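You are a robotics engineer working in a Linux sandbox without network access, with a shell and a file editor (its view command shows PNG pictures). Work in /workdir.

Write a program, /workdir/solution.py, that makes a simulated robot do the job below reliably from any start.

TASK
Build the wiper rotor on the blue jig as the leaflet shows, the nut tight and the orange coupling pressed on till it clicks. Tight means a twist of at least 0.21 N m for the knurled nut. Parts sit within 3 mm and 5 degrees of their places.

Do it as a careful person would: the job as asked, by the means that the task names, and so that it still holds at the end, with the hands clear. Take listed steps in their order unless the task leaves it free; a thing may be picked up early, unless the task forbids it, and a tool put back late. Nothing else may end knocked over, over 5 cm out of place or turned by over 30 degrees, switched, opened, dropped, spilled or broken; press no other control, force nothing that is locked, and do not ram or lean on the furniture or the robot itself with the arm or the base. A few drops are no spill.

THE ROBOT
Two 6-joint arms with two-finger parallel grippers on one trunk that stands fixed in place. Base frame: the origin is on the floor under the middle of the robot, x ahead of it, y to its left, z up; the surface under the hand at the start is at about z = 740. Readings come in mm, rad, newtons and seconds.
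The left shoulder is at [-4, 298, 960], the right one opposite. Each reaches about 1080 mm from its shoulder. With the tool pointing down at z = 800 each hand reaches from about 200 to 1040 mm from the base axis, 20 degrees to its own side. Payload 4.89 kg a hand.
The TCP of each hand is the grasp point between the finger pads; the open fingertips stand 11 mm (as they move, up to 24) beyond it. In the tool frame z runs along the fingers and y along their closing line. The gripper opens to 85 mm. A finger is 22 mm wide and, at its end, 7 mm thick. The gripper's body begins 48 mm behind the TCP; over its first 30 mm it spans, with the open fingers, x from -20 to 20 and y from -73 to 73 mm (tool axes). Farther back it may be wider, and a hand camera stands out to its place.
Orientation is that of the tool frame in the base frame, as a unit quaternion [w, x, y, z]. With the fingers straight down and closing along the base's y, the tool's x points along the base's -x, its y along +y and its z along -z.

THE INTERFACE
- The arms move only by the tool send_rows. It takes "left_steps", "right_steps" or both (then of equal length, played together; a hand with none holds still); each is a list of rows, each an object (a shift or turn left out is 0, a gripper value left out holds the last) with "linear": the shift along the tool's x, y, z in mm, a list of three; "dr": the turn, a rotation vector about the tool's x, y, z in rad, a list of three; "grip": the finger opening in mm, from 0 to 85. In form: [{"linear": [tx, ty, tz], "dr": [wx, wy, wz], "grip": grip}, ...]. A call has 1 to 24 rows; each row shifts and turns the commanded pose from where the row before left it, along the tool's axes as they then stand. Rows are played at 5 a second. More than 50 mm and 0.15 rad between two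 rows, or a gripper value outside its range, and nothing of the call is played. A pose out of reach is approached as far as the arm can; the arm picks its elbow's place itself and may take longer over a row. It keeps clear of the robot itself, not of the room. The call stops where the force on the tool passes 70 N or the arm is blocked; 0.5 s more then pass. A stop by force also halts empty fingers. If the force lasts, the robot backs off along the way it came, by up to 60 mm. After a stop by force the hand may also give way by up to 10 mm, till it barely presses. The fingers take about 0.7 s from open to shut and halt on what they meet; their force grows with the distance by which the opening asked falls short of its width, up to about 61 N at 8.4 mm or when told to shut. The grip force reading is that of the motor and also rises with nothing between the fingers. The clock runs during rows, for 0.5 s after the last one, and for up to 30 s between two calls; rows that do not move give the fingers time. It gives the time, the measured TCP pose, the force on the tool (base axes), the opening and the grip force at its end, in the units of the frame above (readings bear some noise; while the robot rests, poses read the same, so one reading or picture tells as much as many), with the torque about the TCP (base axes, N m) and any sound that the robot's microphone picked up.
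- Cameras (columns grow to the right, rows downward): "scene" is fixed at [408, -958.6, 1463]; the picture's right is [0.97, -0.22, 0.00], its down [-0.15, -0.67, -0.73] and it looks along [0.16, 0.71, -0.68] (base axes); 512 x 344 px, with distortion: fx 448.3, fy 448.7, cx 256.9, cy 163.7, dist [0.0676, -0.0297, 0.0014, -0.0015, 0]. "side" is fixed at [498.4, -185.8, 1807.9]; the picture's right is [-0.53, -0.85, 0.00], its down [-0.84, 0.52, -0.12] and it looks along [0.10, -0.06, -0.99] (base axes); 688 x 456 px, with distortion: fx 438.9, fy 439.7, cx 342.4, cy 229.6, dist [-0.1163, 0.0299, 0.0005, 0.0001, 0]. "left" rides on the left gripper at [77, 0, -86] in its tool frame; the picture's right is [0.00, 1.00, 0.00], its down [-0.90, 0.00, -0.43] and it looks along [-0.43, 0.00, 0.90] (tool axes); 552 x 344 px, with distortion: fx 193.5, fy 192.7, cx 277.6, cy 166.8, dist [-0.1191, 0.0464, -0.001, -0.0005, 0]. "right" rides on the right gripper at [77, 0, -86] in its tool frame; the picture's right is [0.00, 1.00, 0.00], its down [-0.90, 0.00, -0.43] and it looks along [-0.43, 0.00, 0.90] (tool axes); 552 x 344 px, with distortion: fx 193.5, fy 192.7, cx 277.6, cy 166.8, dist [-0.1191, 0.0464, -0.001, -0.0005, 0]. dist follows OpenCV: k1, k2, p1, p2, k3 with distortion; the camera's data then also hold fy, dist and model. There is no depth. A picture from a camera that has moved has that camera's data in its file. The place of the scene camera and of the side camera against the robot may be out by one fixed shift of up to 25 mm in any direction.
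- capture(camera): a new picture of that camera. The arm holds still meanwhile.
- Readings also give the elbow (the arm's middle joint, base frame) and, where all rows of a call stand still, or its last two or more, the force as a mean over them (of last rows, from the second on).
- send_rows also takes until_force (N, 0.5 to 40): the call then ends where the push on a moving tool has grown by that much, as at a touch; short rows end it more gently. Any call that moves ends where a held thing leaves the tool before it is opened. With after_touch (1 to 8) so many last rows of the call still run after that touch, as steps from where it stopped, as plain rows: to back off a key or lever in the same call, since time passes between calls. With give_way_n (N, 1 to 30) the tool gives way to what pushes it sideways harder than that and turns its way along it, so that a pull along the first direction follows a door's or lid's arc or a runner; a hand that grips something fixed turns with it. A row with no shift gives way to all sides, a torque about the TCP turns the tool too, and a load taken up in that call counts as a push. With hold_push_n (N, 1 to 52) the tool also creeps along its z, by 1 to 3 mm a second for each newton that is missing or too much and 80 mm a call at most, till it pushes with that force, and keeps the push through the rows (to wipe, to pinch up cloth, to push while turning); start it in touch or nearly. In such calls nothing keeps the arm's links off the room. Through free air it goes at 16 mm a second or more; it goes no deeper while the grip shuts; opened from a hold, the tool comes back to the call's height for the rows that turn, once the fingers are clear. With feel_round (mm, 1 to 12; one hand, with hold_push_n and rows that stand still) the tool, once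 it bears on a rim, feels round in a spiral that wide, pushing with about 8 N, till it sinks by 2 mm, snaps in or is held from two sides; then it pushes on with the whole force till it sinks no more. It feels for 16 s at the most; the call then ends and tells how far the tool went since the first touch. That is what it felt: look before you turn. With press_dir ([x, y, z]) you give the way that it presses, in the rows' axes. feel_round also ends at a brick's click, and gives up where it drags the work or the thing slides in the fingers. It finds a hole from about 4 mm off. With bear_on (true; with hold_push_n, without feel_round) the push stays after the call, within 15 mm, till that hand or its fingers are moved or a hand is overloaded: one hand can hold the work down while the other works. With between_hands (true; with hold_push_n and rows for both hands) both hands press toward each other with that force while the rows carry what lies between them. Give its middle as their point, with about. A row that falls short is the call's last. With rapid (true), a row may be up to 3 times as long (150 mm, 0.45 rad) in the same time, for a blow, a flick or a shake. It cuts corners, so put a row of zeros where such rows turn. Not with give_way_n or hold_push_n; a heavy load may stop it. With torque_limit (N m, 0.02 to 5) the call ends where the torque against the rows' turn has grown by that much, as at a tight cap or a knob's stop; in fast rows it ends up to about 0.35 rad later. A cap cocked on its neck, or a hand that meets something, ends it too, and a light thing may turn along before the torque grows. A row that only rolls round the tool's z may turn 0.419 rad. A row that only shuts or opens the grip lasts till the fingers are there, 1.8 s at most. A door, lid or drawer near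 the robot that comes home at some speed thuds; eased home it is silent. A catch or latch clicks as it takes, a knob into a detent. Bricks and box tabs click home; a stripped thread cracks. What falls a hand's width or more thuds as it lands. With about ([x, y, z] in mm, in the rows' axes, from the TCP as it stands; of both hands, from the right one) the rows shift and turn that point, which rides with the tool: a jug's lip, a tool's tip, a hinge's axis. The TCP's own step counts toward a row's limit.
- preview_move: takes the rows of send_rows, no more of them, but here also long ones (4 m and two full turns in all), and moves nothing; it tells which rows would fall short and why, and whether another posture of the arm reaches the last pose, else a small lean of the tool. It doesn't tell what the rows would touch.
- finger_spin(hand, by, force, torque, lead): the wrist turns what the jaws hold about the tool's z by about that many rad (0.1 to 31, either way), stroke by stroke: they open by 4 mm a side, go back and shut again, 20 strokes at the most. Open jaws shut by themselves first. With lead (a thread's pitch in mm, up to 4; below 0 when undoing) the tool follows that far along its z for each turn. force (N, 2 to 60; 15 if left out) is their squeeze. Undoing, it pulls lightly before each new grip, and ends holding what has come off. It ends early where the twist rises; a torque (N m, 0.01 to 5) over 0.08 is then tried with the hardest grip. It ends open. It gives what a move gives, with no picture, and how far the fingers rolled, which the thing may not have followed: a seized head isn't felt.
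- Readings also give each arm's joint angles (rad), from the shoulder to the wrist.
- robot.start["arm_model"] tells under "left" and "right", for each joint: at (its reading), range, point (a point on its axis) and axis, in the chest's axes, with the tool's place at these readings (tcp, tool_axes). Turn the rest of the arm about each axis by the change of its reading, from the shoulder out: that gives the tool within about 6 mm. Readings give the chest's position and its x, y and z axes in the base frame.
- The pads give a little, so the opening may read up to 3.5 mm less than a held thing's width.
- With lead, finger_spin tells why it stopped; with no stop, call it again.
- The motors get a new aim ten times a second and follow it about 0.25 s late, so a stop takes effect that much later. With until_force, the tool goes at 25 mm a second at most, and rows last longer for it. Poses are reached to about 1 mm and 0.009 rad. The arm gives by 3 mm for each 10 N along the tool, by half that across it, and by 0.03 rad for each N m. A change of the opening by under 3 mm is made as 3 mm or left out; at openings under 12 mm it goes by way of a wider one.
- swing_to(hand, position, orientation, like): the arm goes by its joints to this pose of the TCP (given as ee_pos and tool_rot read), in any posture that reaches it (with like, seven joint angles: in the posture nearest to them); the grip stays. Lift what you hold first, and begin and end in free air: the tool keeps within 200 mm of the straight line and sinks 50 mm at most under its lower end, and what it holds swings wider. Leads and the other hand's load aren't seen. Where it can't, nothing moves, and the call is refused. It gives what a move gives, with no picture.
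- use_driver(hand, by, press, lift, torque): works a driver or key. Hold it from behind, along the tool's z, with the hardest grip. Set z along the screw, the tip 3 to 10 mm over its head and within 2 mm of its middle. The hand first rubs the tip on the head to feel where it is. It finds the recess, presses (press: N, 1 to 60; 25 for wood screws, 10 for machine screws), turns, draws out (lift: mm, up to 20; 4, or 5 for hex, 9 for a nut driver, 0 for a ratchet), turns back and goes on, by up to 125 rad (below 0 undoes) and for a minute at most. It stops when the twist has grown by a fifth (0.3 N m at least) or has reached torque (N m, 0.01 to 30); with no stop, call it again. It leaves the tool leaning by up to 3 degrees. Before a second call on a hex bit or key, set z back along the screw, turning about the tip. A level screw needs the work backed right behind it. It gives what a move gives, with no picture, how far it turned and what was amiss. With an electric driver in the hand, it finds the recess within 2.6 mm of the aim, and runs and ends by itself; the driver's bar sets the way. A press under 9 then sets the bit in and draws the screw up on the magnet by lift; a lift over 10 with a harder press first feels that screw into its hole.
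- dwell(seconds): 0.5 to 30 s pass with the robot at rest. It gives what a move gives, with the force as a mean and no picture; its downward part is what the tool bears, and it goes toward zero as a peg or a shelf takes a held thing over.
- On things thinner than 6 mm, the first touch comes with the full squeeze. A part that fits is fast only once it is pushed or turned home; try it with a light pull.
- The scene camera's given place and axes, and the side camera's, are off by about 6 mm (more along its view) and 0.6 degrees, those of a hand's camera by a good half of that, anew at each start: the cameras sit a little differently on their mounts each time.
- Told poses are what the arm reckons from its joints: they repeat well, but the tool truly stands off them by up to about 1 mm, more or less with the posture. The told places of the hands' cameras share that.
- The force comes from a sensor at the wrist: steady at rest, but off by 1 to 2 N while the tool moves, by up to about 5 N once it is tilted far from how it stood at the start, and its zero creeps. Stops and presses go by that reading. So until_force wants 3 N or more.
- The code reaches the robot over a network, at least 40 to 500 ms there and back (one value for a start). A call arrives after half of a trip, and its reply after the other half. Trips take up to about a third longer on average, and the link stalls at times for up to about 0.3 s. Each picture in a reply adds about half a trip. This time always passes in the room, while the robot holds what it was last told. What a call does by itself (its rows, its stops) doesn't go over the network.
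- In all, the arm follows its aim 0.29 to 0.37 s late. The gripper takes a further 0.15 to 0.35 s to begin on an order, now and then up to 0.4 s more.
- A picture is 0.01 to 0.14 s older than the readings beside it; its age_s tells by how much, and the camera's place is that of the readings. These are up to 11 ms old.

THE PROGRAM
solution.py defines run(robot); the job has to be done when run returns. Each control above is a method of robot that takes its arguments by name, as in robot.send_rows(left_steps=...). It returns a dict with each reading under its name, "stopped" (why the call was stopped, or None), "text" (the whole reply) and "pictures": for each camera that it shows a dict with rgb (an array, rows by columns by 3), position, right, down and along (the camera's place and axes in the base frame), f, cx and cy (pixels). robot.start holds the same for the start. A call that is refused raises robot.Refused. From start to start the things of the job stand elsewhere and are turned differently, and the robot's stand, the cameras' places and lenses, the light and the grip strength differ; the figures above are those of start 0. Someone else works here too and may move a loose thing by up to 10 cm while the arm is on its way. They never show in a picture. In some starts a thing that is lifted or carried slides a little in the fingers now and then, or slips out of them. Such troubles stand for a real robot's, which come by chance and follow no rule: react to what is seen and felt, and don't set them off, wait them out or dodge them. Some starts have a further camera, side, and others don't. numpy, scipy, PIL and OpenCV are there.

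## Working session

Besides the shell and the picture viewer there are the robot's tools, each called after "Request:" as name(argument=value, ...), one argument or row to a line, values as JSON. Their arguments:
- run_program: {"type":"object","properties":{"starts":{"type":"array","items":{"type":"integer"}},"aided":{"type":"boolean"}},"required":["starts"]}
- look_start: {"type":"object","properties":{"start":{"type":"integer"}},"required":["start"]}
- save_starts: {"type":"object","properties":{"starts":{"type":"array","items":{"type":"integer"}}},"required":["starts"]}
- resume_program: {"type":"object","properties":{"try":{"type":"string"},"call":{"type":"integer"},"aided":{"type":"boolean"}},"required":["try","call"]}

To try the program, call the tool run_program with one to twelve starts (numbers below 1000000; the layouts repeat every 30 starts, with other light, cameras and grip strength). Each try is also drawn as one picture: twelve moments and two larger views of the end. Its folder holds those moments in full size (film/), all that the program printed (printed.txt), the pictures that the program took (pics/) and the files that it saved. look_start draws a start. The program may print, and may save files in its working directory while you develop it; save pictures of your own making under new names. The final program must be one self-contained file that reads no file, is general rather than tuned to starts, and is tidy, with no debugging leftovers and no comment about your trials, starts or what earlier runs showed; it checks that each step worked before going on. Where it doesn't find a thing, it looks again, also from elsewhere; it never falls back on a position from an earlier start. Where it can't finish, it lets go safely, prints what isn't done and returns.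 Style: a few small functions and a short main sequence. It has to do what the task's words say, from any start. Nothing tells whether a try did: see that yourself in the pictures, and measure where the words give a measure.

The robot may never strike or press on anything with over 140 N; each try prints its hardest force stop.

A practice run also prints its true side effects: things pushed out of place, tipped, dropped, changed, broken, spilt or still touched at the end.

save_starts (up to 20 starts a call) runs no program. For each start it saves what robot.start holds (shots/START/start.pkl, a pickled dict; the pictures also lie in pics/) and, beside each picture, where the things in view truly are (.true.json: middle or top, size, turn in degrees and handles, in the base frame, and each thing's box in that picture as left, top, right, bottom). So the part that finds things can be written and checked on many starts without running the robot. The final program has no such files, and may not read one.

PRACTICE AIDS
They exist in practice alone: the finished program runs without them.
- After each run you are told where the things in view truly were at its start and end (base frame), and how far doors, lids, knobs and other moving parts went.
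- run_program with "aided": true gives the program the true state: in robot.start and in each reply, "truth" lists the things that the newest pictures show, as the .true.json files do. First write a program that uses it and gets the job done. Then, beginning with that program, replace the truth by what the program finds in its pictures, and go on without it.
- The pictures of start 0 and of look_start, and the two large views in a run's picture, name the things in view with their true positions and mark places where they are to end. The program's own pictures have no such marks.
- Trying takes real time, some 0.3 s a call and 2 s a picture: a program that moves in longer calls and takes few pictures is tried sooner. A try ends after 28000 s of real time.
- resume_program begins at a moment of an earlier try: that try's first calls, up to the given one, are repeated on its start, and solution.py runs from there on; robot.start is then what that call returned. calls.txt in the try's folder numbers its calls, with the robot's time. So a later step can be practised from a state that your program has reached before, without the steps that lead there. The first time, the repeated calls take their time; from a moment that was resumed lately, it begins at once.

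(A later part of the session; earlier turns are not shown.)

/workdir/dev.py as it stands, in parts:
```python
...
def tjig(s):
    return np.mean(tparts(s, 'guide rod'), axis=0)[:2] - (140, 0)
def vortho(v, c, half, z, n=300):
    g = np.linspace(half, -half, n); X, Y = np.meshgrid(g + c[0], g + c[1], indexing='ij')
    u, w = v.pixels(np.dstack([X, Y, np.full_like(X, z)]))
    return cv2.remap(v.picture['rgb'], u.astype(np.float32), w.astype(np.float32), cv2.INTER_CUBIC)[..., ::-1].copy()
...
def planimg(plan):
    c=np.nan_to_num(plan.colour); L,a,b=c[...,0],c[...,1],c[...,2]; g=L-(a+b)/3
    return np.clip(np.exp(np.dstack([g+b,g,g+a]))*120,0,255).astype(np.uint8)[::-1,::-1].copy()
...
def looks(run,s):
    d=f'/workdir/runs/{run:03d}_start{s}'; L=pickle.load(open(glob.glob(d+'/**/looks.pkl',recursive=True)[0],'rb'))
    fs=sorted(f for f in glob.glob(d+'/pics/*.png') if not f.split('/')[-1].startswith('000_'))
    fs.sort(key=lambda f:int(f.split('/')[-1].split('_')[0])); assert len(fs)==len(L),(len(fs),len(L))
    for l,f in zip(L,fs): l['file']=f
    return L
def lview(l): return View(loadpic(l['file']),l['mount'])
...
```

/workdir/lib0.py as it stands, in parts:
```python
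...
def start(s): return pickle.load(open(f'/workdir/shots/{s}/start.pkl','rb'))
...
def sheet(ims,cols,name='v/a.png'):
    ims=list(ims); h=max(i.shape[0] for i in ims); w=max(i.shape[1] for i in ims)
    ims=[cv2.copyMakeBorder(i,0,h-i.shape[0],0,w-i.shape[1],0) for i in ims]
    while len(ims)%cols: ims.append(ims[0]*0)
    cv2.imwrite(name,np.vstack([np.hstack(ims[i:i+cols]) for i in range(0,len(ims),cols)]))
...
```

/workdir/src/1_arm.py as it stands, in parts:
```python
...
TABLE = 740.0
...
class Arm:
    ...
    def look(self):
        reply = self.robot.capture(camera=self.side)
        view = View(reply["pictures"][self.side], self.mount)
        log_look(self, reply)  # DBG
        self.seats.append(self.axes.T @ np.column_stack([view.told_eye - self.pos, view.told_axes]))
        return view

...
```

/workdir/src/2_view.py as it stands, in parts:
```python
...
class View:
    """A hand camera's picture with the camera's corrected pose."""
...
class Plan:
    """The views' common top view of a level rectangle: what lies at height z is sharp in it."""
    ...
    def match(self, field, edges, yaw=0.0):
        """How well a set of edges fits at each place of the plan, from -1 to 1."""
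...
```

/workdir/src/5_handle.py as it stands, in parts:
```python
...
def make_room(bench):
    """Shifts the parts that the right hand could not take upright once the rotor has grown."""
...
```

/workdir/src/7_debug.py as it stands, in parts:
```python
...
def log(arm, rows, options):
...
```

View /workdir/runs/019_start6/film.png

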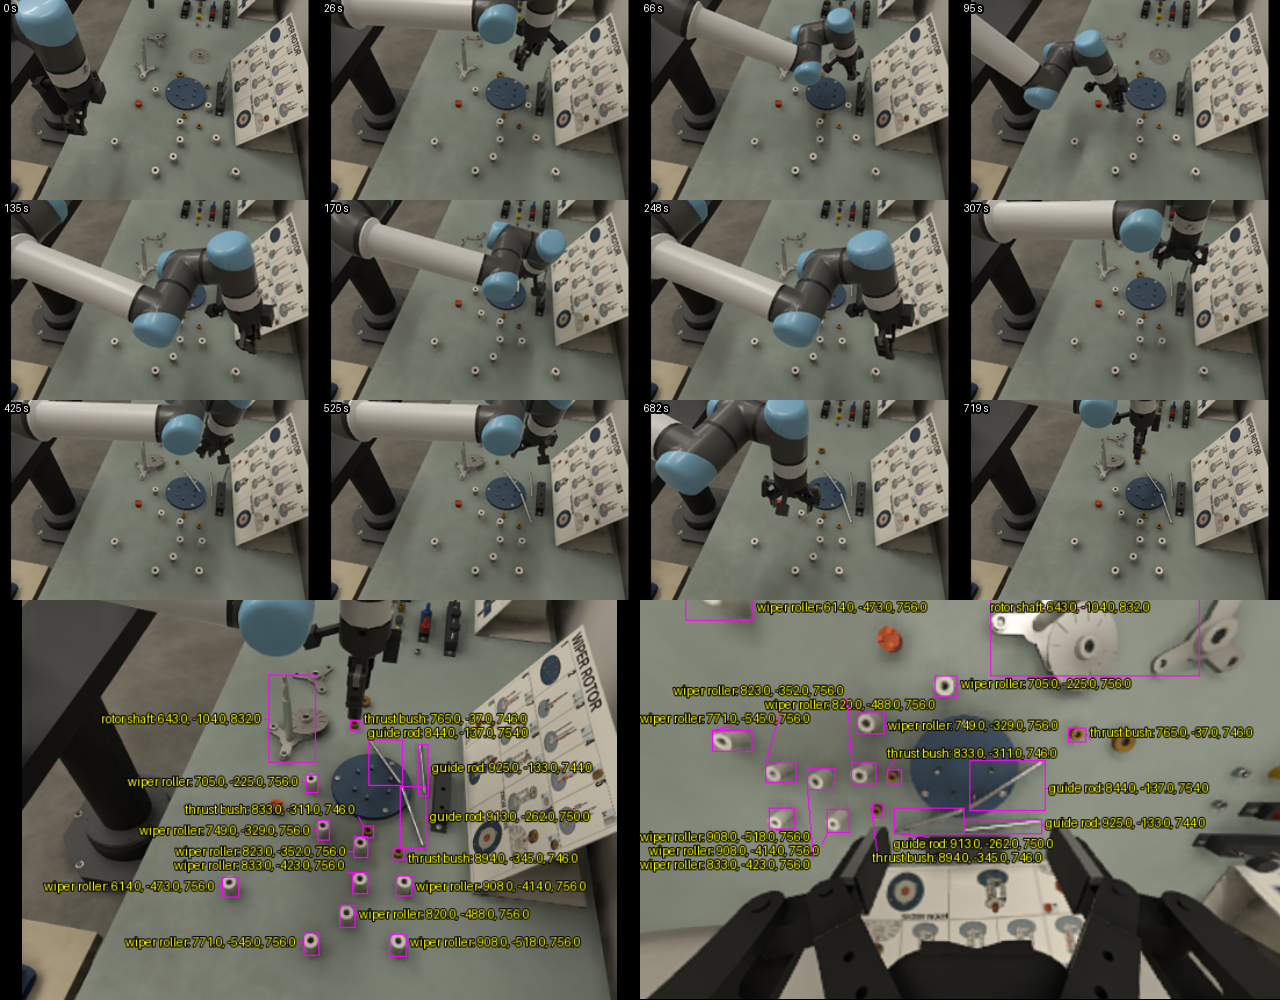

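```bash
cd /workdir && grep -v -E "^#[0-9]+ (star|rods|tips|present|in place)|TOUCH" runs/019_start1/log.txt | cut -c1-220 | head -150
```

```text
#16 mount [4.06, 1.07, 1.2, -0.45, 0.26, 0.11] 0.35 [624.26, -199.5, 0.01]
#16 jig [ 624.3 -199.5] yaw 0.0 sc 0.00 rack [ 764.4 -199.5] yaw -0.1 sc 0.92 leaflet [ 809.4 -223.5] yaw -2.1 sc 0.88
#31 found bush [ 538.9 -238.3] yaw 0.0 sc 0.47 roller [ 616.8 -293.5] yaw 0.0 sc 0.97 roller [ 712.8 -236.5] yaw 0.0 sc 0.98 roller [ 534.3 -302.5] yaw 0.0 sc 0.97 rod [ 764.2 -199.1] yaw 0.0 sc 0.62 rod [ 763.5 -243.5] 
#31 STEP 0 shaft None 43.1
#35 hover roller [617.25, -292.86] [0.49, 0.65] 0.9 yaw 82.5 tilt 0
#38 gripped [617.6, -292.9, 767.0] [0.35, -0.04, -1.0] 23.5 18.6 [-0.5, 0.1, 0.5]
#38 put down roller [469.26, -339.5] -7.5 33.0
#43 lowered [469.87, -339.81, 739.2] aim [469.26, -339.5] 736.0
#50 hover roller [714.58, -235.65] [1.82, 0.85] 0.96 yaw -22.5 tilt 10
#53 gripped [711.7, -234.8, 769.6] [0.01, -0.34, -0.04] 23.5 23.5 [0.1, 0.3, 0.8]
#53 put down roller [749.26, -364.5] -7.5 25.56
#60 lowered [749.59, -364.7, 740.07] aim [749.26, -364.5] 736.0
#67 hover spider [759.16, 131.72] [0.68, 0.73] 0.8 yaw 30.0 tilt 10
#70 gripped [756.2, 130.0, 775.2] [-0.25, -0.15, 0.06] 29.5 24.4 [-0.5, -0.7, 0.8]
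#70 put down spider [634.26, 155.5] 37.5 24.11
#75 lowered [634.51, 156.18, 739.98] aim [634.26, 155.5] 736.0
#82 hover shaft [539.72, -11.12] [0.06, -0.15] 0.72 yaw 30.0 tilt 0
#85 gripped [540.0, -11.1, 899.1] [0.28, 0.02, 0.1] 11.5 26.5 [0.1, -0.7, 0.9]
#91 lowered [624.2, -199.19, 750.3] aim [624.26, -199.5] 748.0
#103 STEP 1 rod 0 165.1
#109 gripped [764.4, -199.5, 859.5] [0.16, -0.38, -0.5] 7.9 25.3 [-0.2, 0.0, 0.7]
#115 lowered [672.04, -199.43, 753.6] aim [672.26, -199.49] 752.0
#127 STEP 2 rod 1 196.4
#133 gripped [765.2, -154.6, 859.4] [0.06, -0.28, -0.6] 7.9 24.6 [-0.1, 0.4, 0.1]
#141 lowered [600.22, -157.73, 753.6] aim [600.25, -157.94] 752.0
#153 STEP 3 rod 2 230.7
#159 gripped [763.9, -243.5, 860.7] [0.36, 0.02, 0.7] 7.9 25.0 [-0.1, -0.1, -0.1]
#167 lowered [600.48, -240.73, 754.4] aim [600.27, -241.08] 752.0
#179 STEP 4 bush 0 267.5
#183 hover bush [539.62, -237.92] [0.71, 0.36] 0.8 yaw 30.0 tilt 0
#186 gripped [535.6, -240.3, 766.1] [0.31, 0.12, -0.4] 12.0 0.1 [-0.7, 0.4, -0.1]
#187 LOST the fingers did not close on the bush
#221 found bush [ 501.4 -155. ] yaw 0.0 sc 0.54 roller [ 534.3 -302.5] yaw 0.0 sc 0.95 roller [ 579.3 -350.5] yaw 0.0 sc 0.96 bush [ 677.5 -357.4] yaw 0.0 sc 0.56 roller [ 451.8 -214. ] yaw 0.0 sc 0.94 disc [699.3 -13. ]
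#225 hover bush [678.48, -357.38] [0.99, 0.06] 0.89 yaw -7.5 tilt 0
#228 gripped [679.0, -357.7, 766.0] [0.52, -0.32, -0.5] 18.0 25.6 [-0.3, 0.0, 0.1]
#236 lowered [672.59, -199.25, 871.4] aim [672.66, -199.09] 871.0
#237 lowered [672.29, -199.35, 856.0] aim [672.26, -199.49] 856.0
#238 lowered [672.62, -199.98, 818.5] aim [672.26, -199.49] 818.5
#250 STEP 5 bush 1 358.0
#254 hover bush [501.97, -154.59] [0.56, 0.43] 0.94 yaw 15.0 tilt 0
#257 gripped [501.9, -154.2, 766.2] [-0.07, 0.39, -0.3] 18.0 20.7 [0.0, -0.3, 0.4]
#265 lowered [600.19, -157.53, 870.6] aim [600.25, -157.74] 871.0
#266 lowered [600.26, -158.49, 856.4] aim [600.25, -157.94] 856.0
#267 lowered [600.31, -158.82, 818.6] aim [600.25, -157.94] 818.5
#279 STEP 6 bush 2 400.0
#283 hover bush [496.37, -417.97] [0.41, 0.3] 0.95 yaw -15.0 tilt 0
#286 gripped [496.8, -418.0, 766.6] [0.43, -0.03, 0.1] 18.0 25.0 [-0.2, 0.0, -0.3]
#294 lowered [611.26, -240.33, 871.1] aim [611.47, -240.28] 871.0
#295 lowered [600.3, -241.07, 856.2] aim [600.27, -241.08] 856.0
#296 lowered [600.68, -241.03, 818.2] aim [600.27, -241.08] 818.5
#308 STEP 7 roller 0 445.3
#312 hover roller [534.82, -302.03] [0.57, 0.47] 0.95 yaw 0.0 tilt 0
#315 gripped [534.7, -302.4, 768.0] [-0.12, -0.37, 0.0] 24.0 23.7 [0.2, -0.1, 0.1]
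#323 lowered [672.03, -199.16, 871.4] aim [672.26, -198.69] 871.0
#324 lowered [671.73, -199.16, 855.3] aim [672.26, -199.49] 856.0
#325 lowered [671.83, -199.06, 817.2] aim [672.26, -199.49] 817.0
#337 STEP 8 roller 1 488.8
#341 hover roller [452.76, -212.98] [1.0, 1.03] 0.93 yaw 7.5 tilt 0
#344 gripped [452.9, -213.3, 768.3] [0.14, -0.32, 0.3] 23.5 23.3 [-0.2, -0.1, 0.1]
#346     width changed 23.5 18.5
#346     right [528.5, -184.0, 838.2] F [-0.5, -0.3, -0.4] w 18.5 [] stopped in row 7 (right hand): the held thing left the tool
#346 LOST the roller slipped out of the fingers
#380 found rod [ 768.6 -200.7] yaw 0.0 sc 0.49 roller [ 580.8 -350.5] yaw 0.0 sc 0.96 disc [699.3 -13. ] yaw 0.0 sc 0.70 roller [ 747.3 -365.5] yaw 0.0 sc 0.95 roller [ 468.3 -340. ] yaw 0.0 sc 0.95 roller [ 618.3 -410.5
#395 found roller [ 579.3 -349. ] yaw 0.0 sc 0.96 disc [699.3 -13. ] yaw 0.0 sc 0.75 roller [ 747.3 -364. ] yaw 0.0 sc 0.96 roller [ 468.3 -338.5] yaw 0.0 sc 0.96 roller [ 618.3 -410.5] yaw 0.0 sc 0.95 nut [ 704.4 -422.3
#399 hover roller [580.61, -350.15] [1.35, -1.14] 0.96 yaw -7.5 tilt 0
#402 gripped [581.5, -350.1, 767.9] [0.89, 0.05, -0.1] 23.5 23.0 [-0.2, 0.4, 0.1]
#410 lowered [600.71, -158.75, 870.6] aim [600.45, -158.34] 871.0
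#411 lowered [600.07, -158.6, 856.1] aim [600.25, -157.94] 856.0
#412 lowered [600.32, -158.13, 817.1] aim [600.25, -157.94] 817.0
#424 STEP 9 roller 2 609.5
#428 hover roller [468.48, -339.22] [0.22, -0.71] 0.9 yaw -7.5 tilt 0
#431 gripped [468.4, -339.4, 768.0] [-0.08, -0.18, 0.0] 23.5 23.1 [-0.4, -0.5, 0.2]
#439 lowered [600.62, -241.49, 871.0] aim [600.27, -241.48] 871.0
#440 lowered [600.02, -240.89, 855.8] aim [600.27, -241.08] 856.0
#441 lowered [600.36, -240.91, 817.6] aim [600.27, -241.08] 817.0
#453 STEP 10 roller 0 654.9
#457 hover roller [748.87, -364.42] [1.62, -0.41] 0.92 yaw -7.5 tilt 0
#460 gripped [748.6, -364.3, 768.3] [-0.27, 0.12, 0.3] 23.5 24.1 [-0.5, -0.4, 0.5]
#468 lowered [673.32, -199.71, 871.6] aim [672.66, -199.89] 871.0
#469 lowered [672.22, -199.51, 855.8] aim [672.26, -199.49] 856.0
#470 lowered [672.15, -199.33, 816.7] aim [672.26, -199.49] 817.0
#482 STEP 11 roller 1 694.4
#486 hover roller [619.47, -410.96] [1.22, -0.45] 0.9 yaw -15.0 tilt 0
#489 gripped [619.2, -411.3, 767.9] [-0.27, -0.34, -0.1] 23.5 23.4 [-0.4, -0.1, -0.2]
#492     width changed 23.5 18.0
#492     right [611.2, -326.1, 986.9] F [-0.5, -0.3, 0.0] w 18.0 ['heard: thud, thud'] stopped in row 8 (right hand): the held thing left the tool
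#492 LOST the roller slipped out of the fingers
#525 found disc [699.3 -13. ] yaw 0.0 sc 0.69 nut [ 704.2 -422.7] yaw 0.0 sc 0.83 roller [ 588.3 -526. ] yaw 0.0 sc 0.96 roller [ 492.3 -503.5] yaw 0.0 sc 0.97 coupling [ 721.  -525.5] yaw 0.0 sc 0.71 roller [ 366.3 -422
#540 found disc [699.3 -11.5] yaw 0.0 sc 0.75 nut [ 704.3 -422.5] yaw 0.0 sc 0.69 roller [ 588.3 -526. ] yaw 0.0 sc 0.95 roller [ 492.3 -503.5] yaw 0.0 sc 0.96 roller [ 367.8 -422.5] yaw 0.0 sc 0.96 coupling [ 721.1 -525
#544 hover roller [368.16, -422.2] [0.41, 0.31] 0.95 yaw -30.0 tilt 0
#547 gripped [368.7, -422.2, 768.1] [0.54, -0.0, 0.1] 23.5 18.7 [-0.1, -0.1, 0.5]
#549     width changed 23.5 18.0
#549     right [479.2, -291.4, 823.0] F [-0.4, -0.4, -0.2] w 18.0 [] stopped in row 9 (right hand): the held thing left the tool
#549 LOST the roller slipped out of the fingers
#583 found disc [699.3 -13. ] yaw 0.0 sc 0.69 roller [ 453.3 -326.5] yaw 0.0 sc 0.96 nut [ 704.4 -422.6] yaw 0.0 sc 0.84 roller [ 588.3 -524.5] yaw 0.0 sc 0.97 roller [ 492.3 -503.5] yaw 0.0 sc 0.96 coupling [ 721.1 -525
#598 found disc [699.3 -11.5] yaw 0.0 sc 0.76 roller [ 453.3 -325. ] yaw 0.0 sc 0.96 nut [ 704.4 -422.4] yaw 0.0 sc 0.71 roller [ 588.3 -524.5] yaw 0.0 sc 0.95 roller [ 492.3 -503.5] yaw 0.0 sc 0.95 coupling [ 721.1 -525
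#602 hover roller [454.06, -325.57] [0.8, -0.57] 0.93 yaw -7.5 tilt 0
#605 gripped [454.4, -325.9, 767.6] [0.34, -0.33, -0.4] 23.5 23.7 [0.0, -0.4, -0.1]
#613 lowered [595.17, -155.79, 871.0] aim [595.65, -155.54] 871.0
#614 lowered [599.91, -158.05, 856.1] aim [600.25, -157.94] 856.0
#615 lowered [600.12, -158.43, 817.0] aim [600.25, -157.94] 817.0
#627 STEP 12 roller 2 888.8
#631 hover roller [589.36, -525.77] [1.1, -1.26] 0.9 yaw -22.5 tilt 0
#634 gripped [589.2, -525.4, 767.7] [-0.16, 0.37, -0.3] 23.5 23.7 [-0.4, -0.3, 0.1]
#636     width changed 23.5 18.0
#636     right [595.0, -379.0, 823.1] F [-0.3, 0.0, 0.2] w 18.0 [] stopped in row 7 (right hand): the held thing left the tool
#636 LOST the roller slipped out of the fingers
#670 found disc [699.3 -13. ] yaw 0.0 sc 0.69 nut [ 704.1 -422.3] yaw 0.0 sc 0.81 roller [ 492.3 -503.5] yaw 0.0 sc 0.96 coupling [ 721.1 -525.6] yaw 0.0 sc 0.79 spider [634. 156.] yaw 74.9 sc 0.73
#685 found disc [699.3 -13. ] yaw 0.0 sc 0.74 nut [ 704.1 -422.1] yaw 0.0 sc 0.71 roller [ 492.3 -503.5] yaw 0.0 sc 0.95 coupling [ 721.  -525.7] yaw 0.0 sc 0.79 spider [633.8 156.5] yaw 74.9 sc 0.90
#689 hover roller [493.98, -503.69] [1.72, -0.18] 0.82 yaw -30.0 tilt 0
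#692 gripped [494.3, -503.9, 768.4] [0.32, -0.21, 0.4] 23.5 24.2 [-0.4, -0.3, -0.1]
#700 lowered [602.48, -240.63, 870.4] aim [601.87, -240.68] 871.0
#701 lowered [600.71, -241.02, 855.5] aim [600.27, -241.08] 856.0
#702 lowered [600.65, -241.08, 816.9] aim [600.27, -241.08] 817.0
#714 STEP 13 roller 0 1006.1
#714 LOST no roller was found
#747 found disc [699.3 -13. ] yaw 0.0 sc 0.68 nut [ 704.1 -422.7] yaw 0.0 sc 0.78 coupling [ 721.4 -525.7] yaw 0.0 sc 0.85 spider [633.6 156. ] yaw 75.0 sc 0.69
#762 found disc [699.3 -11.5] yaw 0.0 sc 0.75 nut [ 704.1 -422.5] yaw 0.0 sc 0.62 coupling [ 721.1 -525.8] yaw 0.0 sc 0.85 spider [634.  156.6] yaw 74.9 sc 0.88
#762 LOST no roller was found
#795 found disc [699.3 -13. ] yaw 0.0 sc 0.68 nut [ 704.1 -422.3] yaw 0.0 sc 0.76 coupling [ 721.3 -525.3] yaw 0.0 sc 0.81 spider [633.8 156.1] yaw 74.8 sc 0.73
#810 found disc [699.3 -11.5] yaw 0.0 sc 0.75 nut [ 704.1 -422.2] yaw 0.0 sc 0.69 coupling [ 721.2 -525.5] yaw 0.0 sc 0.76 spider [633.9 156.6] yaw 75.0 sc 0.91
#810 LOST no roller was found
#843 found disc [699.3 -13. ] yaw 0.0 sc 0.69 nut [ 704.5 -423.2] yaw 0.0 sc 0.71 coupling [ 721.1 -525.3] yaw 0.0 sc 0.82 spider [633.7 156. ] yaw 74.5 sc 0.68
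#858 found disc [699.3 -13. ] yaw 0.0 sc 0.74 nut [ 704.4 -422.3] yaw 0.0 sc 0.60 coupling [ 721.1 -525.6] yaw 0.0 sc 0.77 spider [634.2 156.6] yaw 74.8 sc 0.87
#858 LOST no roller was found
#891 found disc [699.3 -13. ] yaw 0.0 sc 0.70 nut [ 704.1 -422.6] yaw 0.0 sc 0.79 coupling [ 721.3 -525.4] yaw 0.0 sc 0.78 spider [634.  155.8] yaw 74.8 sc 0.70
#906 found disc [699.3 -13. ] yaw 0.0 sc 0.76 nut [ 704.1 -422.3] yaw 0.0 sc 0.64 coupling [ 721.1 -525.4] yaw 0.0 sc 0.78 spider [634.1 156.4] yaw 74.8 sc 0.90
#906 LOST no roller was found
#939 found disc [699.3 -13. ] yaw 0.0 sc 0.70 nut [ 704.2 -422.6] yaw 0.0 sc 0.75 coupling [ 721.6 -525.7] yaw 0.0 sc 0.67 spider [634.1 156.1] yaw 74.8 sc 0.71
#954 found disc [699.3 -11.5] yaw 0.0 sc 0.76 nut [ 704.2 -422.4] yaw 0.0 sc 0.65 coupling [ 721.2 -525.5] yaw 0.0 sc 0.74 spider [634.2 156.4] yaw 74.7 sc 0.90
#954 LOST no roller was found
#987 found disc [699.3 -13. ] yaw 0.0 sc 0.69 nut [ 704.2 -422.8] yaw 0.0 sc 0.75 coupling [ 721.1 -525.5] yaw 0.0 sc 0.78 spider [634.2 155.6] yaw 75.5 sc 0.69
#1002 found disc [699.3 -13. ] yaw 0.0 sc 0.74 nut [ 704.1 -422.5] yaw 0.0 sc 0.62 coupling [ 720.9 -525.7] yaw 0.0 sc 0.82 spider [634.  156.6] yaw 74.9 sc 0.90
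#1002 LOST no roller was found
#1002 STOPPED the roller could not be fitted
```

```bash
cd /workdir && for s in 0 26 13 9; do echo == $s; grep -E -B4 -A1 "LOST|TEXT|width changed|captive" runs/019_start$s/log.txt | grep -v -E "^#[0-9]+ (star|rods|found)" | cut -c1-200 | head -48; done
```

```text
== 0
#436 STEP 14 roller 1 658.4
#440 hover roller [541.72, -499.52] [1.57, -0.06] 0.94 yaw -22.5 tilt 0
#443 gripped [541.2, -499.5, 768.8] [-0.52, 0.02, 0.8] 23.7 28.5 [0.0, 0.3, 0.4]
#443 present roller -22.5 11.28
#445     width changed 23.7 18.0
#445     right [619.1, -359.0, 837.3] F [0.1, 0.5, 0.1] w 18.0 [] stopped in row 7 (right hand): the held thing left the tool
#445 LOST the roller slipped out of the fingers
#456 in place roller [-0.16, 0.17] 0.08 0.14
== 26
#50 hover roller [920.74, -292.57] [0.75, -0.7] 0.84 yaw 0.0 tilt 10
#53 gripped [917.6, -293.0, 770.0] [-0.01, -0.43, 0.36] 23.2 26.2 [0.0, -0.6, 1.3]
#53 put down roller [763.98, -484.36] -15.0 30.22
#54     right [917.5, -293.2, 827.1] F [0.2, -0.2, 0.2] w 18.1 [] stopped in row 3 (right hand): the held thing left the tool
#54 LOST the roller slipped out of the fingers
#65 in place shaft [-1.52, -0.7] -0.06 0.31
--
#510 in place roller [0.64, -0.37] 0.07 0.55
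#510 tips [-0.0, 0.3] 0.56 [-0.16, 1.26] 0.6 [0.96, -0.58] 0.54
#510 STEP 13 roller 0 896.1
#514 hover roller [898.98, -554.36] [0.0, 0.0] 0.0 yaw -15.0 tilt 0
#514 LOST the roller is no longer where it was
#525 in place roller [0.26, 1.69] 0.07 0.24
--
#610 lowered [800.6, -157.8, 841.8] aim [799.93, -157.83] 840.0
#622 in place roller [0.1, 0.58] 0.07 0.71
#622 tips [-0.83, 0.95] 0.59 [0.1, 0.63] 0.7 [0.38, -0.83] 0.52
#622 STEP 15 roller 2 1084.5
#622 LOST no roller was found
#632 in place roller [-3.14, 1.23] 0.07 0.13
--
#670 LOST no roller was found
#680 in place roller [-1.13, 0.52] 0.07 0.11
--
#718 LOST no roller was found
#728 in place roller [-0.94, 2.8] 0.07 0.16
--
#766 LOST no roller was found
#776 in place roller [-1.58, 0.15] 0.07 0.14
--
#814 LOST no roller was found
#824 in place roller [-2.91, 0.66] 0.07 0.15
--
#862 LOST no roller was found
#872 in place roller [-0.31, 2.18] 0.07 0.16
--
#910 LOST no roller was found
#910 STOPPED the roller could not be fitted
== 13
#250 STEP 6 bush 2 369.3
#254 hover bush [748.69, -435.47] [-0.22, -0.02] 1.0 yaw -15.0 tilt 0
#257 gripped [749.0, -435.6, 766.4] [0.31, -0.13, -0.1] 17.9 24.2 [0.2, -0.3, -0.1]
#257 present bush -97.5 10.15
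#261     width changed 17.9 12.0
#261     right [658.0, -256.1, 943.4] F [0.5, -1.5, -0.1] w 12.0 ['heard: thud'] stopped in row 5 (right hand): the held thing left the tool
#261 LOST the bush slipped out of the fingers
#272 in place bush [-0.66, -0.89] 0.07 0.14
--
#353 in place roller [-1.58, 0.73] 0.07 0.51
#353 tips [-0.8, 0.2] 0.62 [-1.0, -0.2] 0.68 [-0.6, 0.2] 0.69
#353 STEP 8 roller 1 504.8
#357 hover roller [603.73, -63.93] [0.0, 0.0] 0.0 yaw 22.5 tilt 0
#357 LOST the roller is no longer where it was
#368 in place roller [-0.83, 0.04] 0.07 0.17
== 9
#126 gripped [813.8, -243.8, 859.3] [-0.34, -0.27, -0.7] 7.9 30.4 [0.1, -0.6, 0.3]
#126 present rod 22.5 11.12
#134     right [652.1, -240.8, 880.8] F [-0.2, -0.3, -0.4] w 7.9 [] stopped in row 9 (right hand): TOUCH
#134 lowered [652.74, -240.44, 764.8] aim [650.86, -240.77] 752.0
#139 captive [False, False]
#142     right [652.9, -239.6, 881.2] F [0.4, 0.2, 1.3] w 7.9 [] stopped in row 4 (right hand): TOUCH
#142 lowered [653.54, -239.24, 765.2] aim [652.71, -240.0] 752.0
#147 captive [False, False]
#150 lowered [650.06, -241.19, 753.4] aim [649.02, -241.54] 752.0
```

```bash
cd /workdir
cat t24.py; cat src/9_lay.py; cat > t26.py <<'E'
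from dev import *
ims=[]
for s in (1,26,6):
    L=looks(19,s); S=[l for l in L if l['tag'] and l['tag'][0]=='survey'][-14:]
    V=[lview(l) for l in S]; j=tjig(s)
    p=Plan(V,j-(330,520),j+(300,470),TABLE+14,1.2)
    ims.append(planimg(p))
cv2.imwrite('v/a.png',np.vstack(ims[:2]))
cv2.imwrite('v/b.png',ims[2])
E
python3 t26.py
```

```text
from dev import *
ims=[]
for s in (11,9,13):
    L=looks(17,s); C=[l for l in L if l['tag'] and l['tag'][0]=='close']; SV=[lview(l) for l in L if l['tag'] and l['tag'][0]=='survey'][-14:]
    F={}
    for l in L[-30:]:
        for t in l['truth']:
            if t['tilt']>45: F[tuple(t['centre'])]=t
    for i,t in enumerate(F.values()):
        c=np.array(t['centre']); h=90 if 'rod' in t['name'] else 36
        ims.append(cv2.resize(planimg(Plan(SV,c[:2]-h,c[:2]+h,c[2],h/60)),(220,220)))
        V=near([lview(l) for l in C],c[:2],3)
        ims.append(cv2.resize(planimg(Plan(V,c[:2]-h,c[:2]+h,c[2],h/60)),(220,220)))
        ims.append(crop(V[0],c,h,220))
sheet(ims,6)


def lay(bench, part, turn):
    arm = bench.arm
    grasp = [g for g, c in grasps(part.name) if g.tilt == 34][0]
    yaw, free = best_yaw(arm, grasp, part.xy, floor(part.name), bench.obstacles(but=part))
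    note("lay", part, yaw, free)
    if free < 2:
        return
    pick(bench, arm, part, grasp, yaw)
    arm.rise(1060, step=25)
    xy = free_spot(bench, arm, "disc" if part.name == "rod" else "nut")
    yaw = arm.bearing(xy) + turn
    arm.go(at(xy, 1060), yaw, -52)
    arm.go(at(xy, 830))
    arm.feel(at(xy, 755))
    arm.held = None
    arm.grip(50)
    arm.rise(900, step=15)
    arm.go(at(xy, 1000), yaw, 0)
    bench.loose.append(Part("disc" if part.name == "rod" else "nut", xy))


def run(robot):
    bench = Bench(robot)
    try:
        prepare(bench)
        for name, turn in [("roller", 100), ("bush", -120), ("rod", 130), ("roller", -70), ("coupling", 80)]:
            parts = sorted([p for p in bench.loose if p.name == name], key=lambda p: p.xy[0] + 3 * abs(p.xy[1] - bench.jig.xy[1] - 45) * (name == "rod"))
            try:
                lay(bench, parts[0], turn)
            except Trouble as why:
                note("lay failed", str(why))
                bench.arm.held = None
                bench.arm.rise()
        survey(bench)
        fallen = {}
        for pic in _LOG["pics"][-14:]:
            for t in pic["truth"]:
                if t["tilt"] > 45:
                    fallen[tuple(t["centre"])] = t
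        for t in fallen.values():
            note("FALLEN", t)
        tag("close")
        for t in fallen.values():
            for a in (0, 120, 240):
                bench.arm.look_from(at(t["centre"][:2] + 50 * heading(a) - (40, 0), TRAVEL + 86), 0)
    except (Trouble, robot.Refused) as why:
        note("STOPPED", str(why))
```

View /workdir/v/a.png

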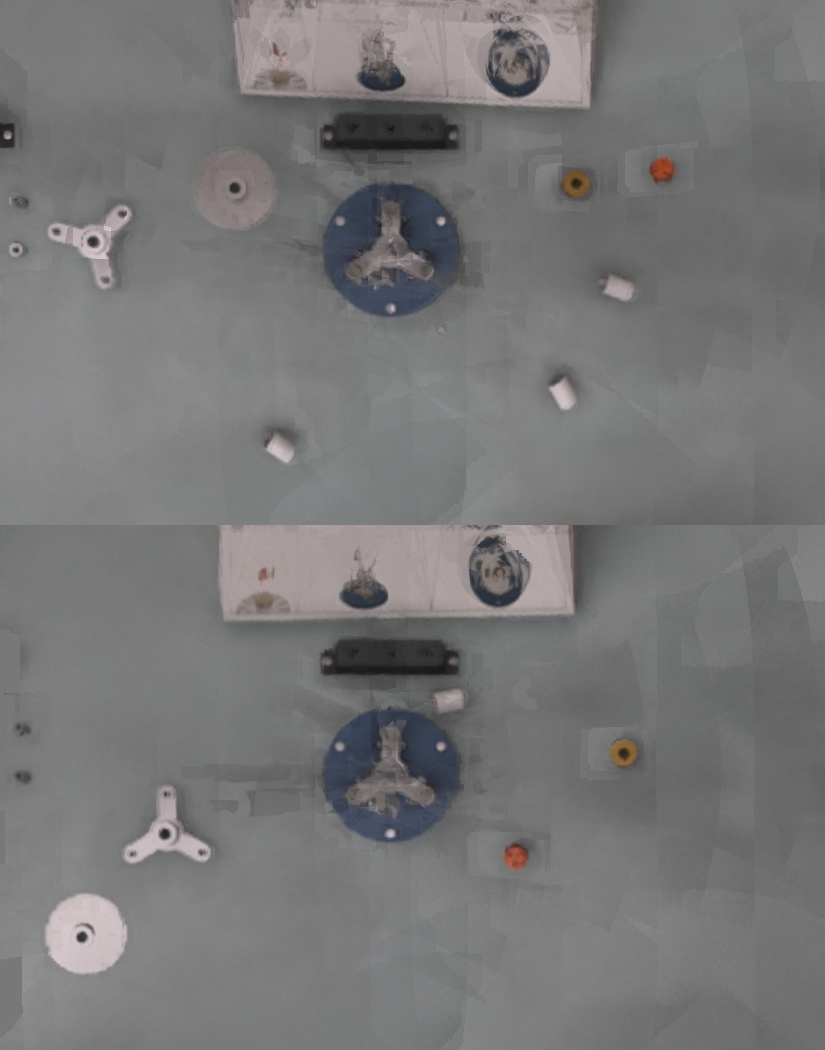

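```bash
cd /workdir && python3 t24.py && python3 -c "
import cv2; print(cv2.imread('v/a.png').shape)"; grep FALLEN runs/017_start*/log.txt | cut -c1-260
```

```text
(1100, 1320, 3)
runs/017_start11/log.txt:#135 FALLEN {'name': 'guide rod', 'centre': [796.0, -7.0, 744.0], 'size': [8.0, 8.0, 134.0], 'yaw': 63.0, 'tilt': 90, 'foot_top_z': [739.0, 749.0]}
runs/017_start11/log.txt:#135 FALLEN {'name': 'wiper roller', 'centre': [372.0, -280.0, 752.0], 'size': [24.0, 24.0, 32.0], 'yaw': -161.0, 'tilt': 90, 'foot_top_z': [736.0, 768.0]}
runs/017_start11/log.txt:#135 FALLEN {'name': 'wiper roller', 'centre': [347.0, -458.0, 752.0], 'size': [24.0, 24.0, 32.0], 'yaw': 160.0, 'tilt': 90, 'foot_top_z': [735.0, 769.0]}
runs/017_start11/log.txt:#135 FALLEN {'name': 'thrust bush', 'centre': [558.0, -493.0, 749.0], 'size': [18.0, 18.0, 12.0], 'yaw': -56.0, 'tilt': 90, 'foot_top_z': [738.0, 760.0]}
runs/017_start13/log.txt:#117 FALLEN {'name': 'guide rod', 'centre': [765.0, -55.0, 751.0], 'size': [8.0, 8.0, 134.0], 'yaw': 59.0, 'tilt': 96, 'foot_top_z': [739.0, 763.0]}
runs/017_start13/log.txt:#117 FALLEN {'name': 'thrust bush', 'centre': [806.0, -469.0, 749.0], 'size': [18.0, 18.0, 12.0], 'yaw': -46.0, 'tilt': 90, 'foot_top_z': [739.0, 759.0]}
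runs/017_start9/log.txt:#126 FALLEN {'name': 'wiper roller', 'centre': [526.0, -354.0, 752.0], 'size': [24.0, 24.0, 32.0], 'yaw': -172.0, 'tilt': 90, 'foot_top_z': [735.0, 769.0]}
runs/017_start9/log.txt:#126 FALLEN {'name': 'thrust bush', 'centre': [616.0, -414.0, 749.0], 'size': [18.0, 18.0, 12.0], 'yaw': -45.0, 'tilt': 90, 'foot_top_z': [736.0, 762.0]}
runs/017_start9/log.txt:#126 FALLEN {'name': 'wiper roller', 'centre': [550.0, -540.0, 752.0], 'size': [24.0, 24.0, 32.0], 'yaw': 161.0, 'tilt': 90, 'foot_top_z': [738.0, 766.0]}
```

View /workdir/v/a.png

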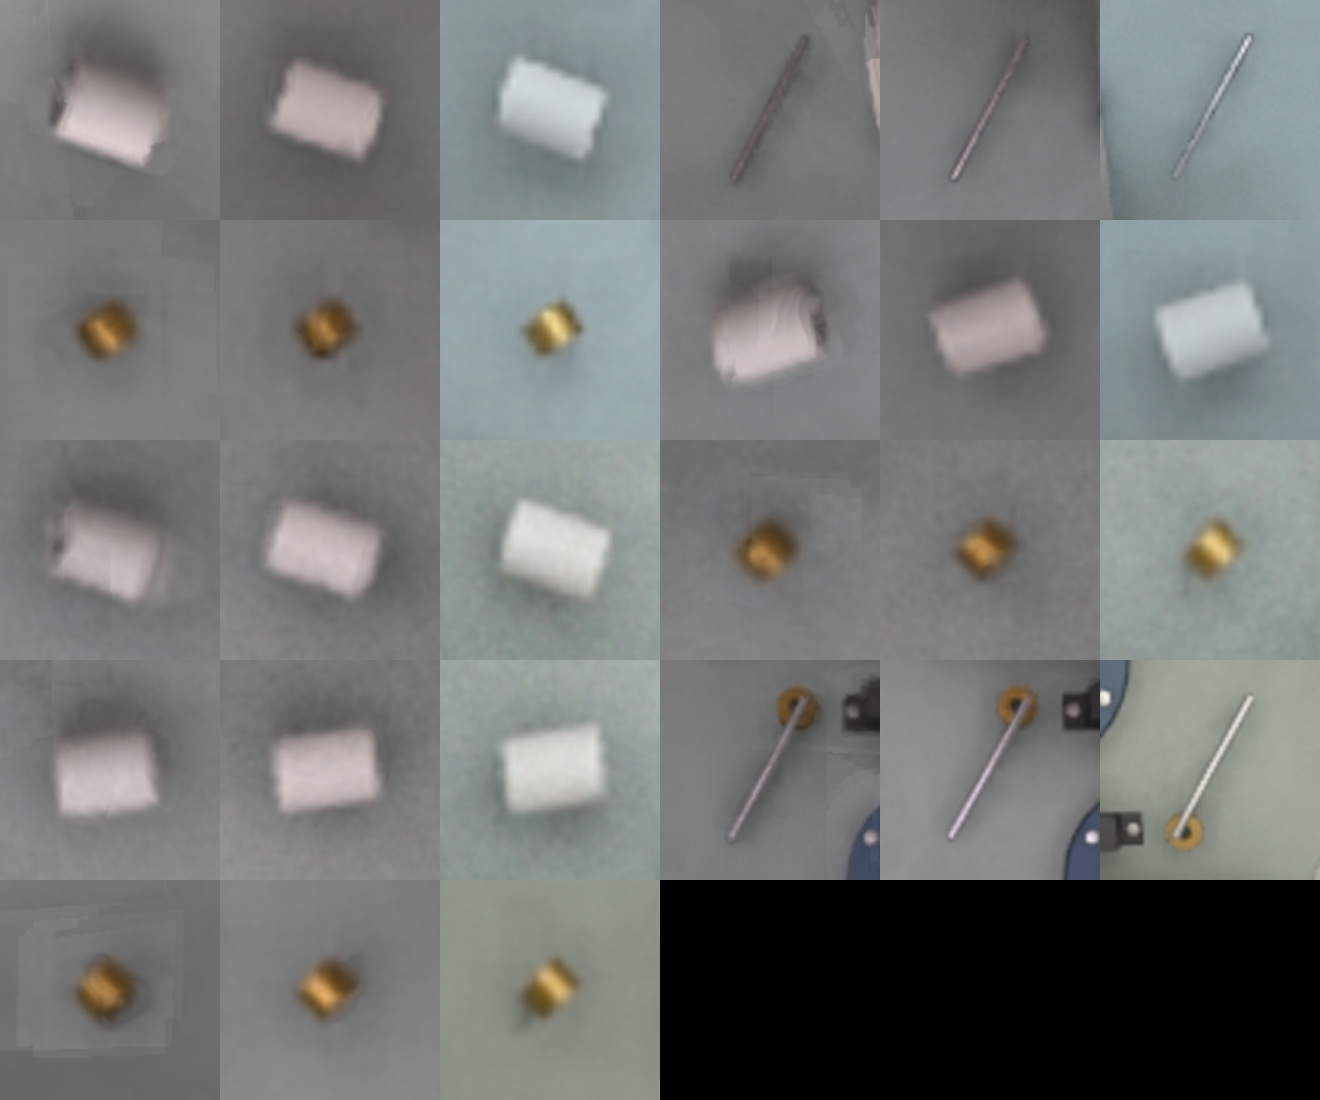

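View /workdir/v/b.png

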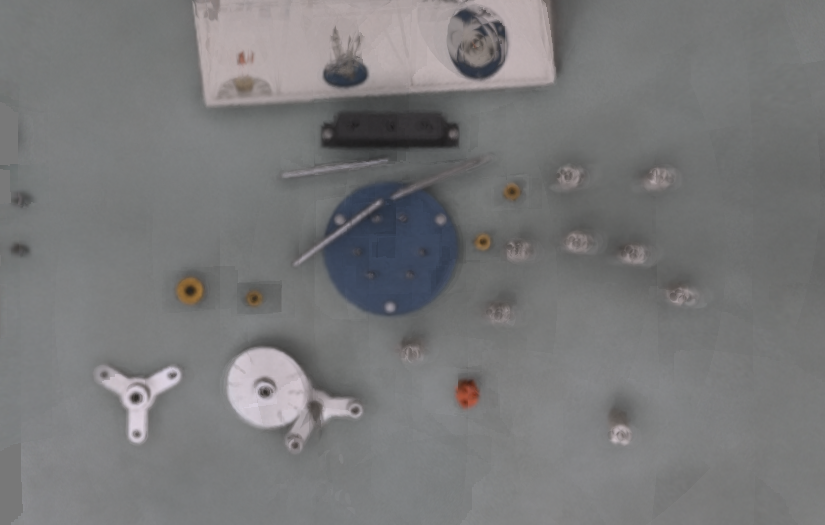

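```bash
cd /workdir
grep -h "in place" runs/019_start*/log.txt | awk '{print $4}' | sort | uniq -c; python3 - <<'E'
import re,glob
for f in sorted(glob.glob('/workdir/runs/019_start*/log.txt')):
    out={}
    for l in open(f):
        m=re.match(r'#\d+ in place (\w+) (.*)',l)
        if m:
            v=re.findall(r'\] (-?[\d.]+) ([\d.]+)',m.group(2)); out.setdefault(m.group(1),[]).append(max(float(b) for a,b in v))
    print(f.split('/')[-2],{k:sorted(v) if len(v)<14 else sorted(v)[-14:] for k,v in out.items()})
E
grep -h -E "straighten|spin|on top|press|coupling h|snap" runs/019_start{0,9,13}/log.txt | cut -c1-170
```

```text
     19 bush
      3 coupling
      3 disc
      3 nut
     79 roller
      8 shaft
      3 spider
019_start0 {'shaft': [0.42], 'bush': [0.48, 0.57, 0.6], 'roller': [0.14, 0.21, 0.43, 0.46, 0.55, 0.55, 0.56, 0.59, 0.65, 0.67, 0.74], 'spider': [0.72], 'disc': [0.57], 'nut': [0.57], 'coupling': [0.61]}
019_start1 {'shaft': [0.47], 'bush': [0.11, 0.15, 0.5, 0.56, 0.6], 'roller': [0.19, 0.19, 0.2, 0.21, 0.21, 0.23, 0.23, 0.23, 0.47, 0.5, 0.5, 0.52, 0.52, 0.62]}
019_start13 {'shaft': [0.41], 'bush': [0.13, 0.14, 0.51, 0.56, 0.66], 'roller': [0.15, 0.17, 0.46, 0.51, 0.58, 0.59, 0.6, 0.61, 0.63, 0.66, 0.66], 'spider': [0.7], 'disc': [0.57], 'nut': [0.61], 'coupling': [0.67]}
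019_start26 {'shaft': [0.31, 0.32, 0.44], 'bush': [0.58, 0.6, 0.6], 'roller': [0.2, 0.21, 0.22, 0.24, 0.24, 0.25, 0.48, 0.55, 0.57, 0.57, 0.59, 0.61, 0.61, 0.71]}
019_start6 {'shaft': [0.32]}
019_start9 {'shaft': [0.42], 'bush': [0.48, 0.55, 0.55], 'roller': [0.41, 0.46, 0.54, 0.6, 0.6, 0.6, 0.62, 0.68, 0.7], 'spider': [0.7], 'disc': [0.6], 'nut': [0.6], 'coupling': [0.62]}
#621 spin [724.6, -249.1, 939.0] 18.33 .0, 0.0], [0.0, 0.0, 1.0]]
#622 spin [724.5, -249.4, 936.4] 15.71 .0, 0.0], [0.0, 0.0, 1.0]]
#623 spin [724.4, -250.0, 936.9] 3.93 stopped: the twist at the wrist rose to the torque asked for
#653 on top [725.1, -249.2, 978.6] 969.6
#654 press 15 [724.9, -249.3, 974.8] [-2.0, -0.2, 13.9]
#655 press 25 [724.7, -249.0, 973.9] [-3.9, -0.4, 25.8]
#656     right [724.6, -249.0, 968.5] F [-5.7, -0.8, 34.6] w 0.0 ['heard: snap'] 
#656 press 35 [724.6, -249.0, 968.5] [-5.7, -0.8, 34.6]
#659 coupling height -0.9
#594 spin [674.2, -199.5, 936.9] 18.33 .0, 0.0], [0.0, 0.0, 1.0]]
#595 spin [674.5, -199.9, 933.0] 15.71 .0, 0.0], [0.0, 0.0, 1.0]]
#596 spin [674.8, -199.8, 932.3] 3.54 stopped: the twist at the wrist rose to the torque asked for
#626 on top [675.5, -199.9, 977.9] 969.6
#627 press 15 [675.3, -199.6, 973.5] [-2.2, -1.2, 14.2]
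#628     right [675.6, -199.6, 968.6] F [-5.6, -1.5, 25.7] w 0.0 ['heard: snap'] 
#628 press 25 [675.6, -199.6, 968.6] [-5.6, -1.5, 25.7]
#631 coupling height -0.8
#707 spin [674.8, -199.7, 937.6] 18.33 .0, 0.0], [0.0, 0.0, 1.0]]
#708 spin [674.4, -199.4, 934.0] 15.71 .0, 0.0], [0.0, 0.0, 1.0]]
#709 spin [675.0, -199.7, 933.4] 3.96 stopped: the twist at the wrist rose to the torque asked for
#739 on top [674.4, -199.0, 977.6] 969.6
#740 press 15 [674.4, -199.1, 973.8] [-2.7, -2.8, 14.2]
#741     right [674.5, -198.9, 969.4] F [-4.4, -3.0, 18.6] w 0.0 ['heard: snap'] 
#741 press 25 [674.5, -198.9, 969.4] [-4.4, -3.0, 18.6]
#744 coupling height 0.0
```

```bash
cd /workdir && cat > t27.py <<'E'
from dev import *
# table extent from the scene and side cameras
ims=[]
for s in (0,6):
    S=start(s)
    for cam in ('scene','side'):
        if cam in S['pictures']:
            p=dict(S['pictures'][cam]); v=View(p,np.zeros(6))
            im=vortho(v,(700,-100),1100,TABLE,440)
            for x in range(0,1601,200):
                r=int((1800-x)/5); cv2.line(im,(0,r),(8,r),(0,255,255)); cv2.putText(im,str(x),(10,r+4),0,.35,(0,255,255))
            for y in range(-1000,1001,200):
                c=int((1000-y)/5); cv2.line(im,(c,0),(c,8),(0,255,255)); cv2.putText(im,str(y//100),(c-6,20),0,.35,(0,255,255))
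            ims.append(im)
sheet(ims,3)
E
python3 t27.py
```

```text
(no output)
```

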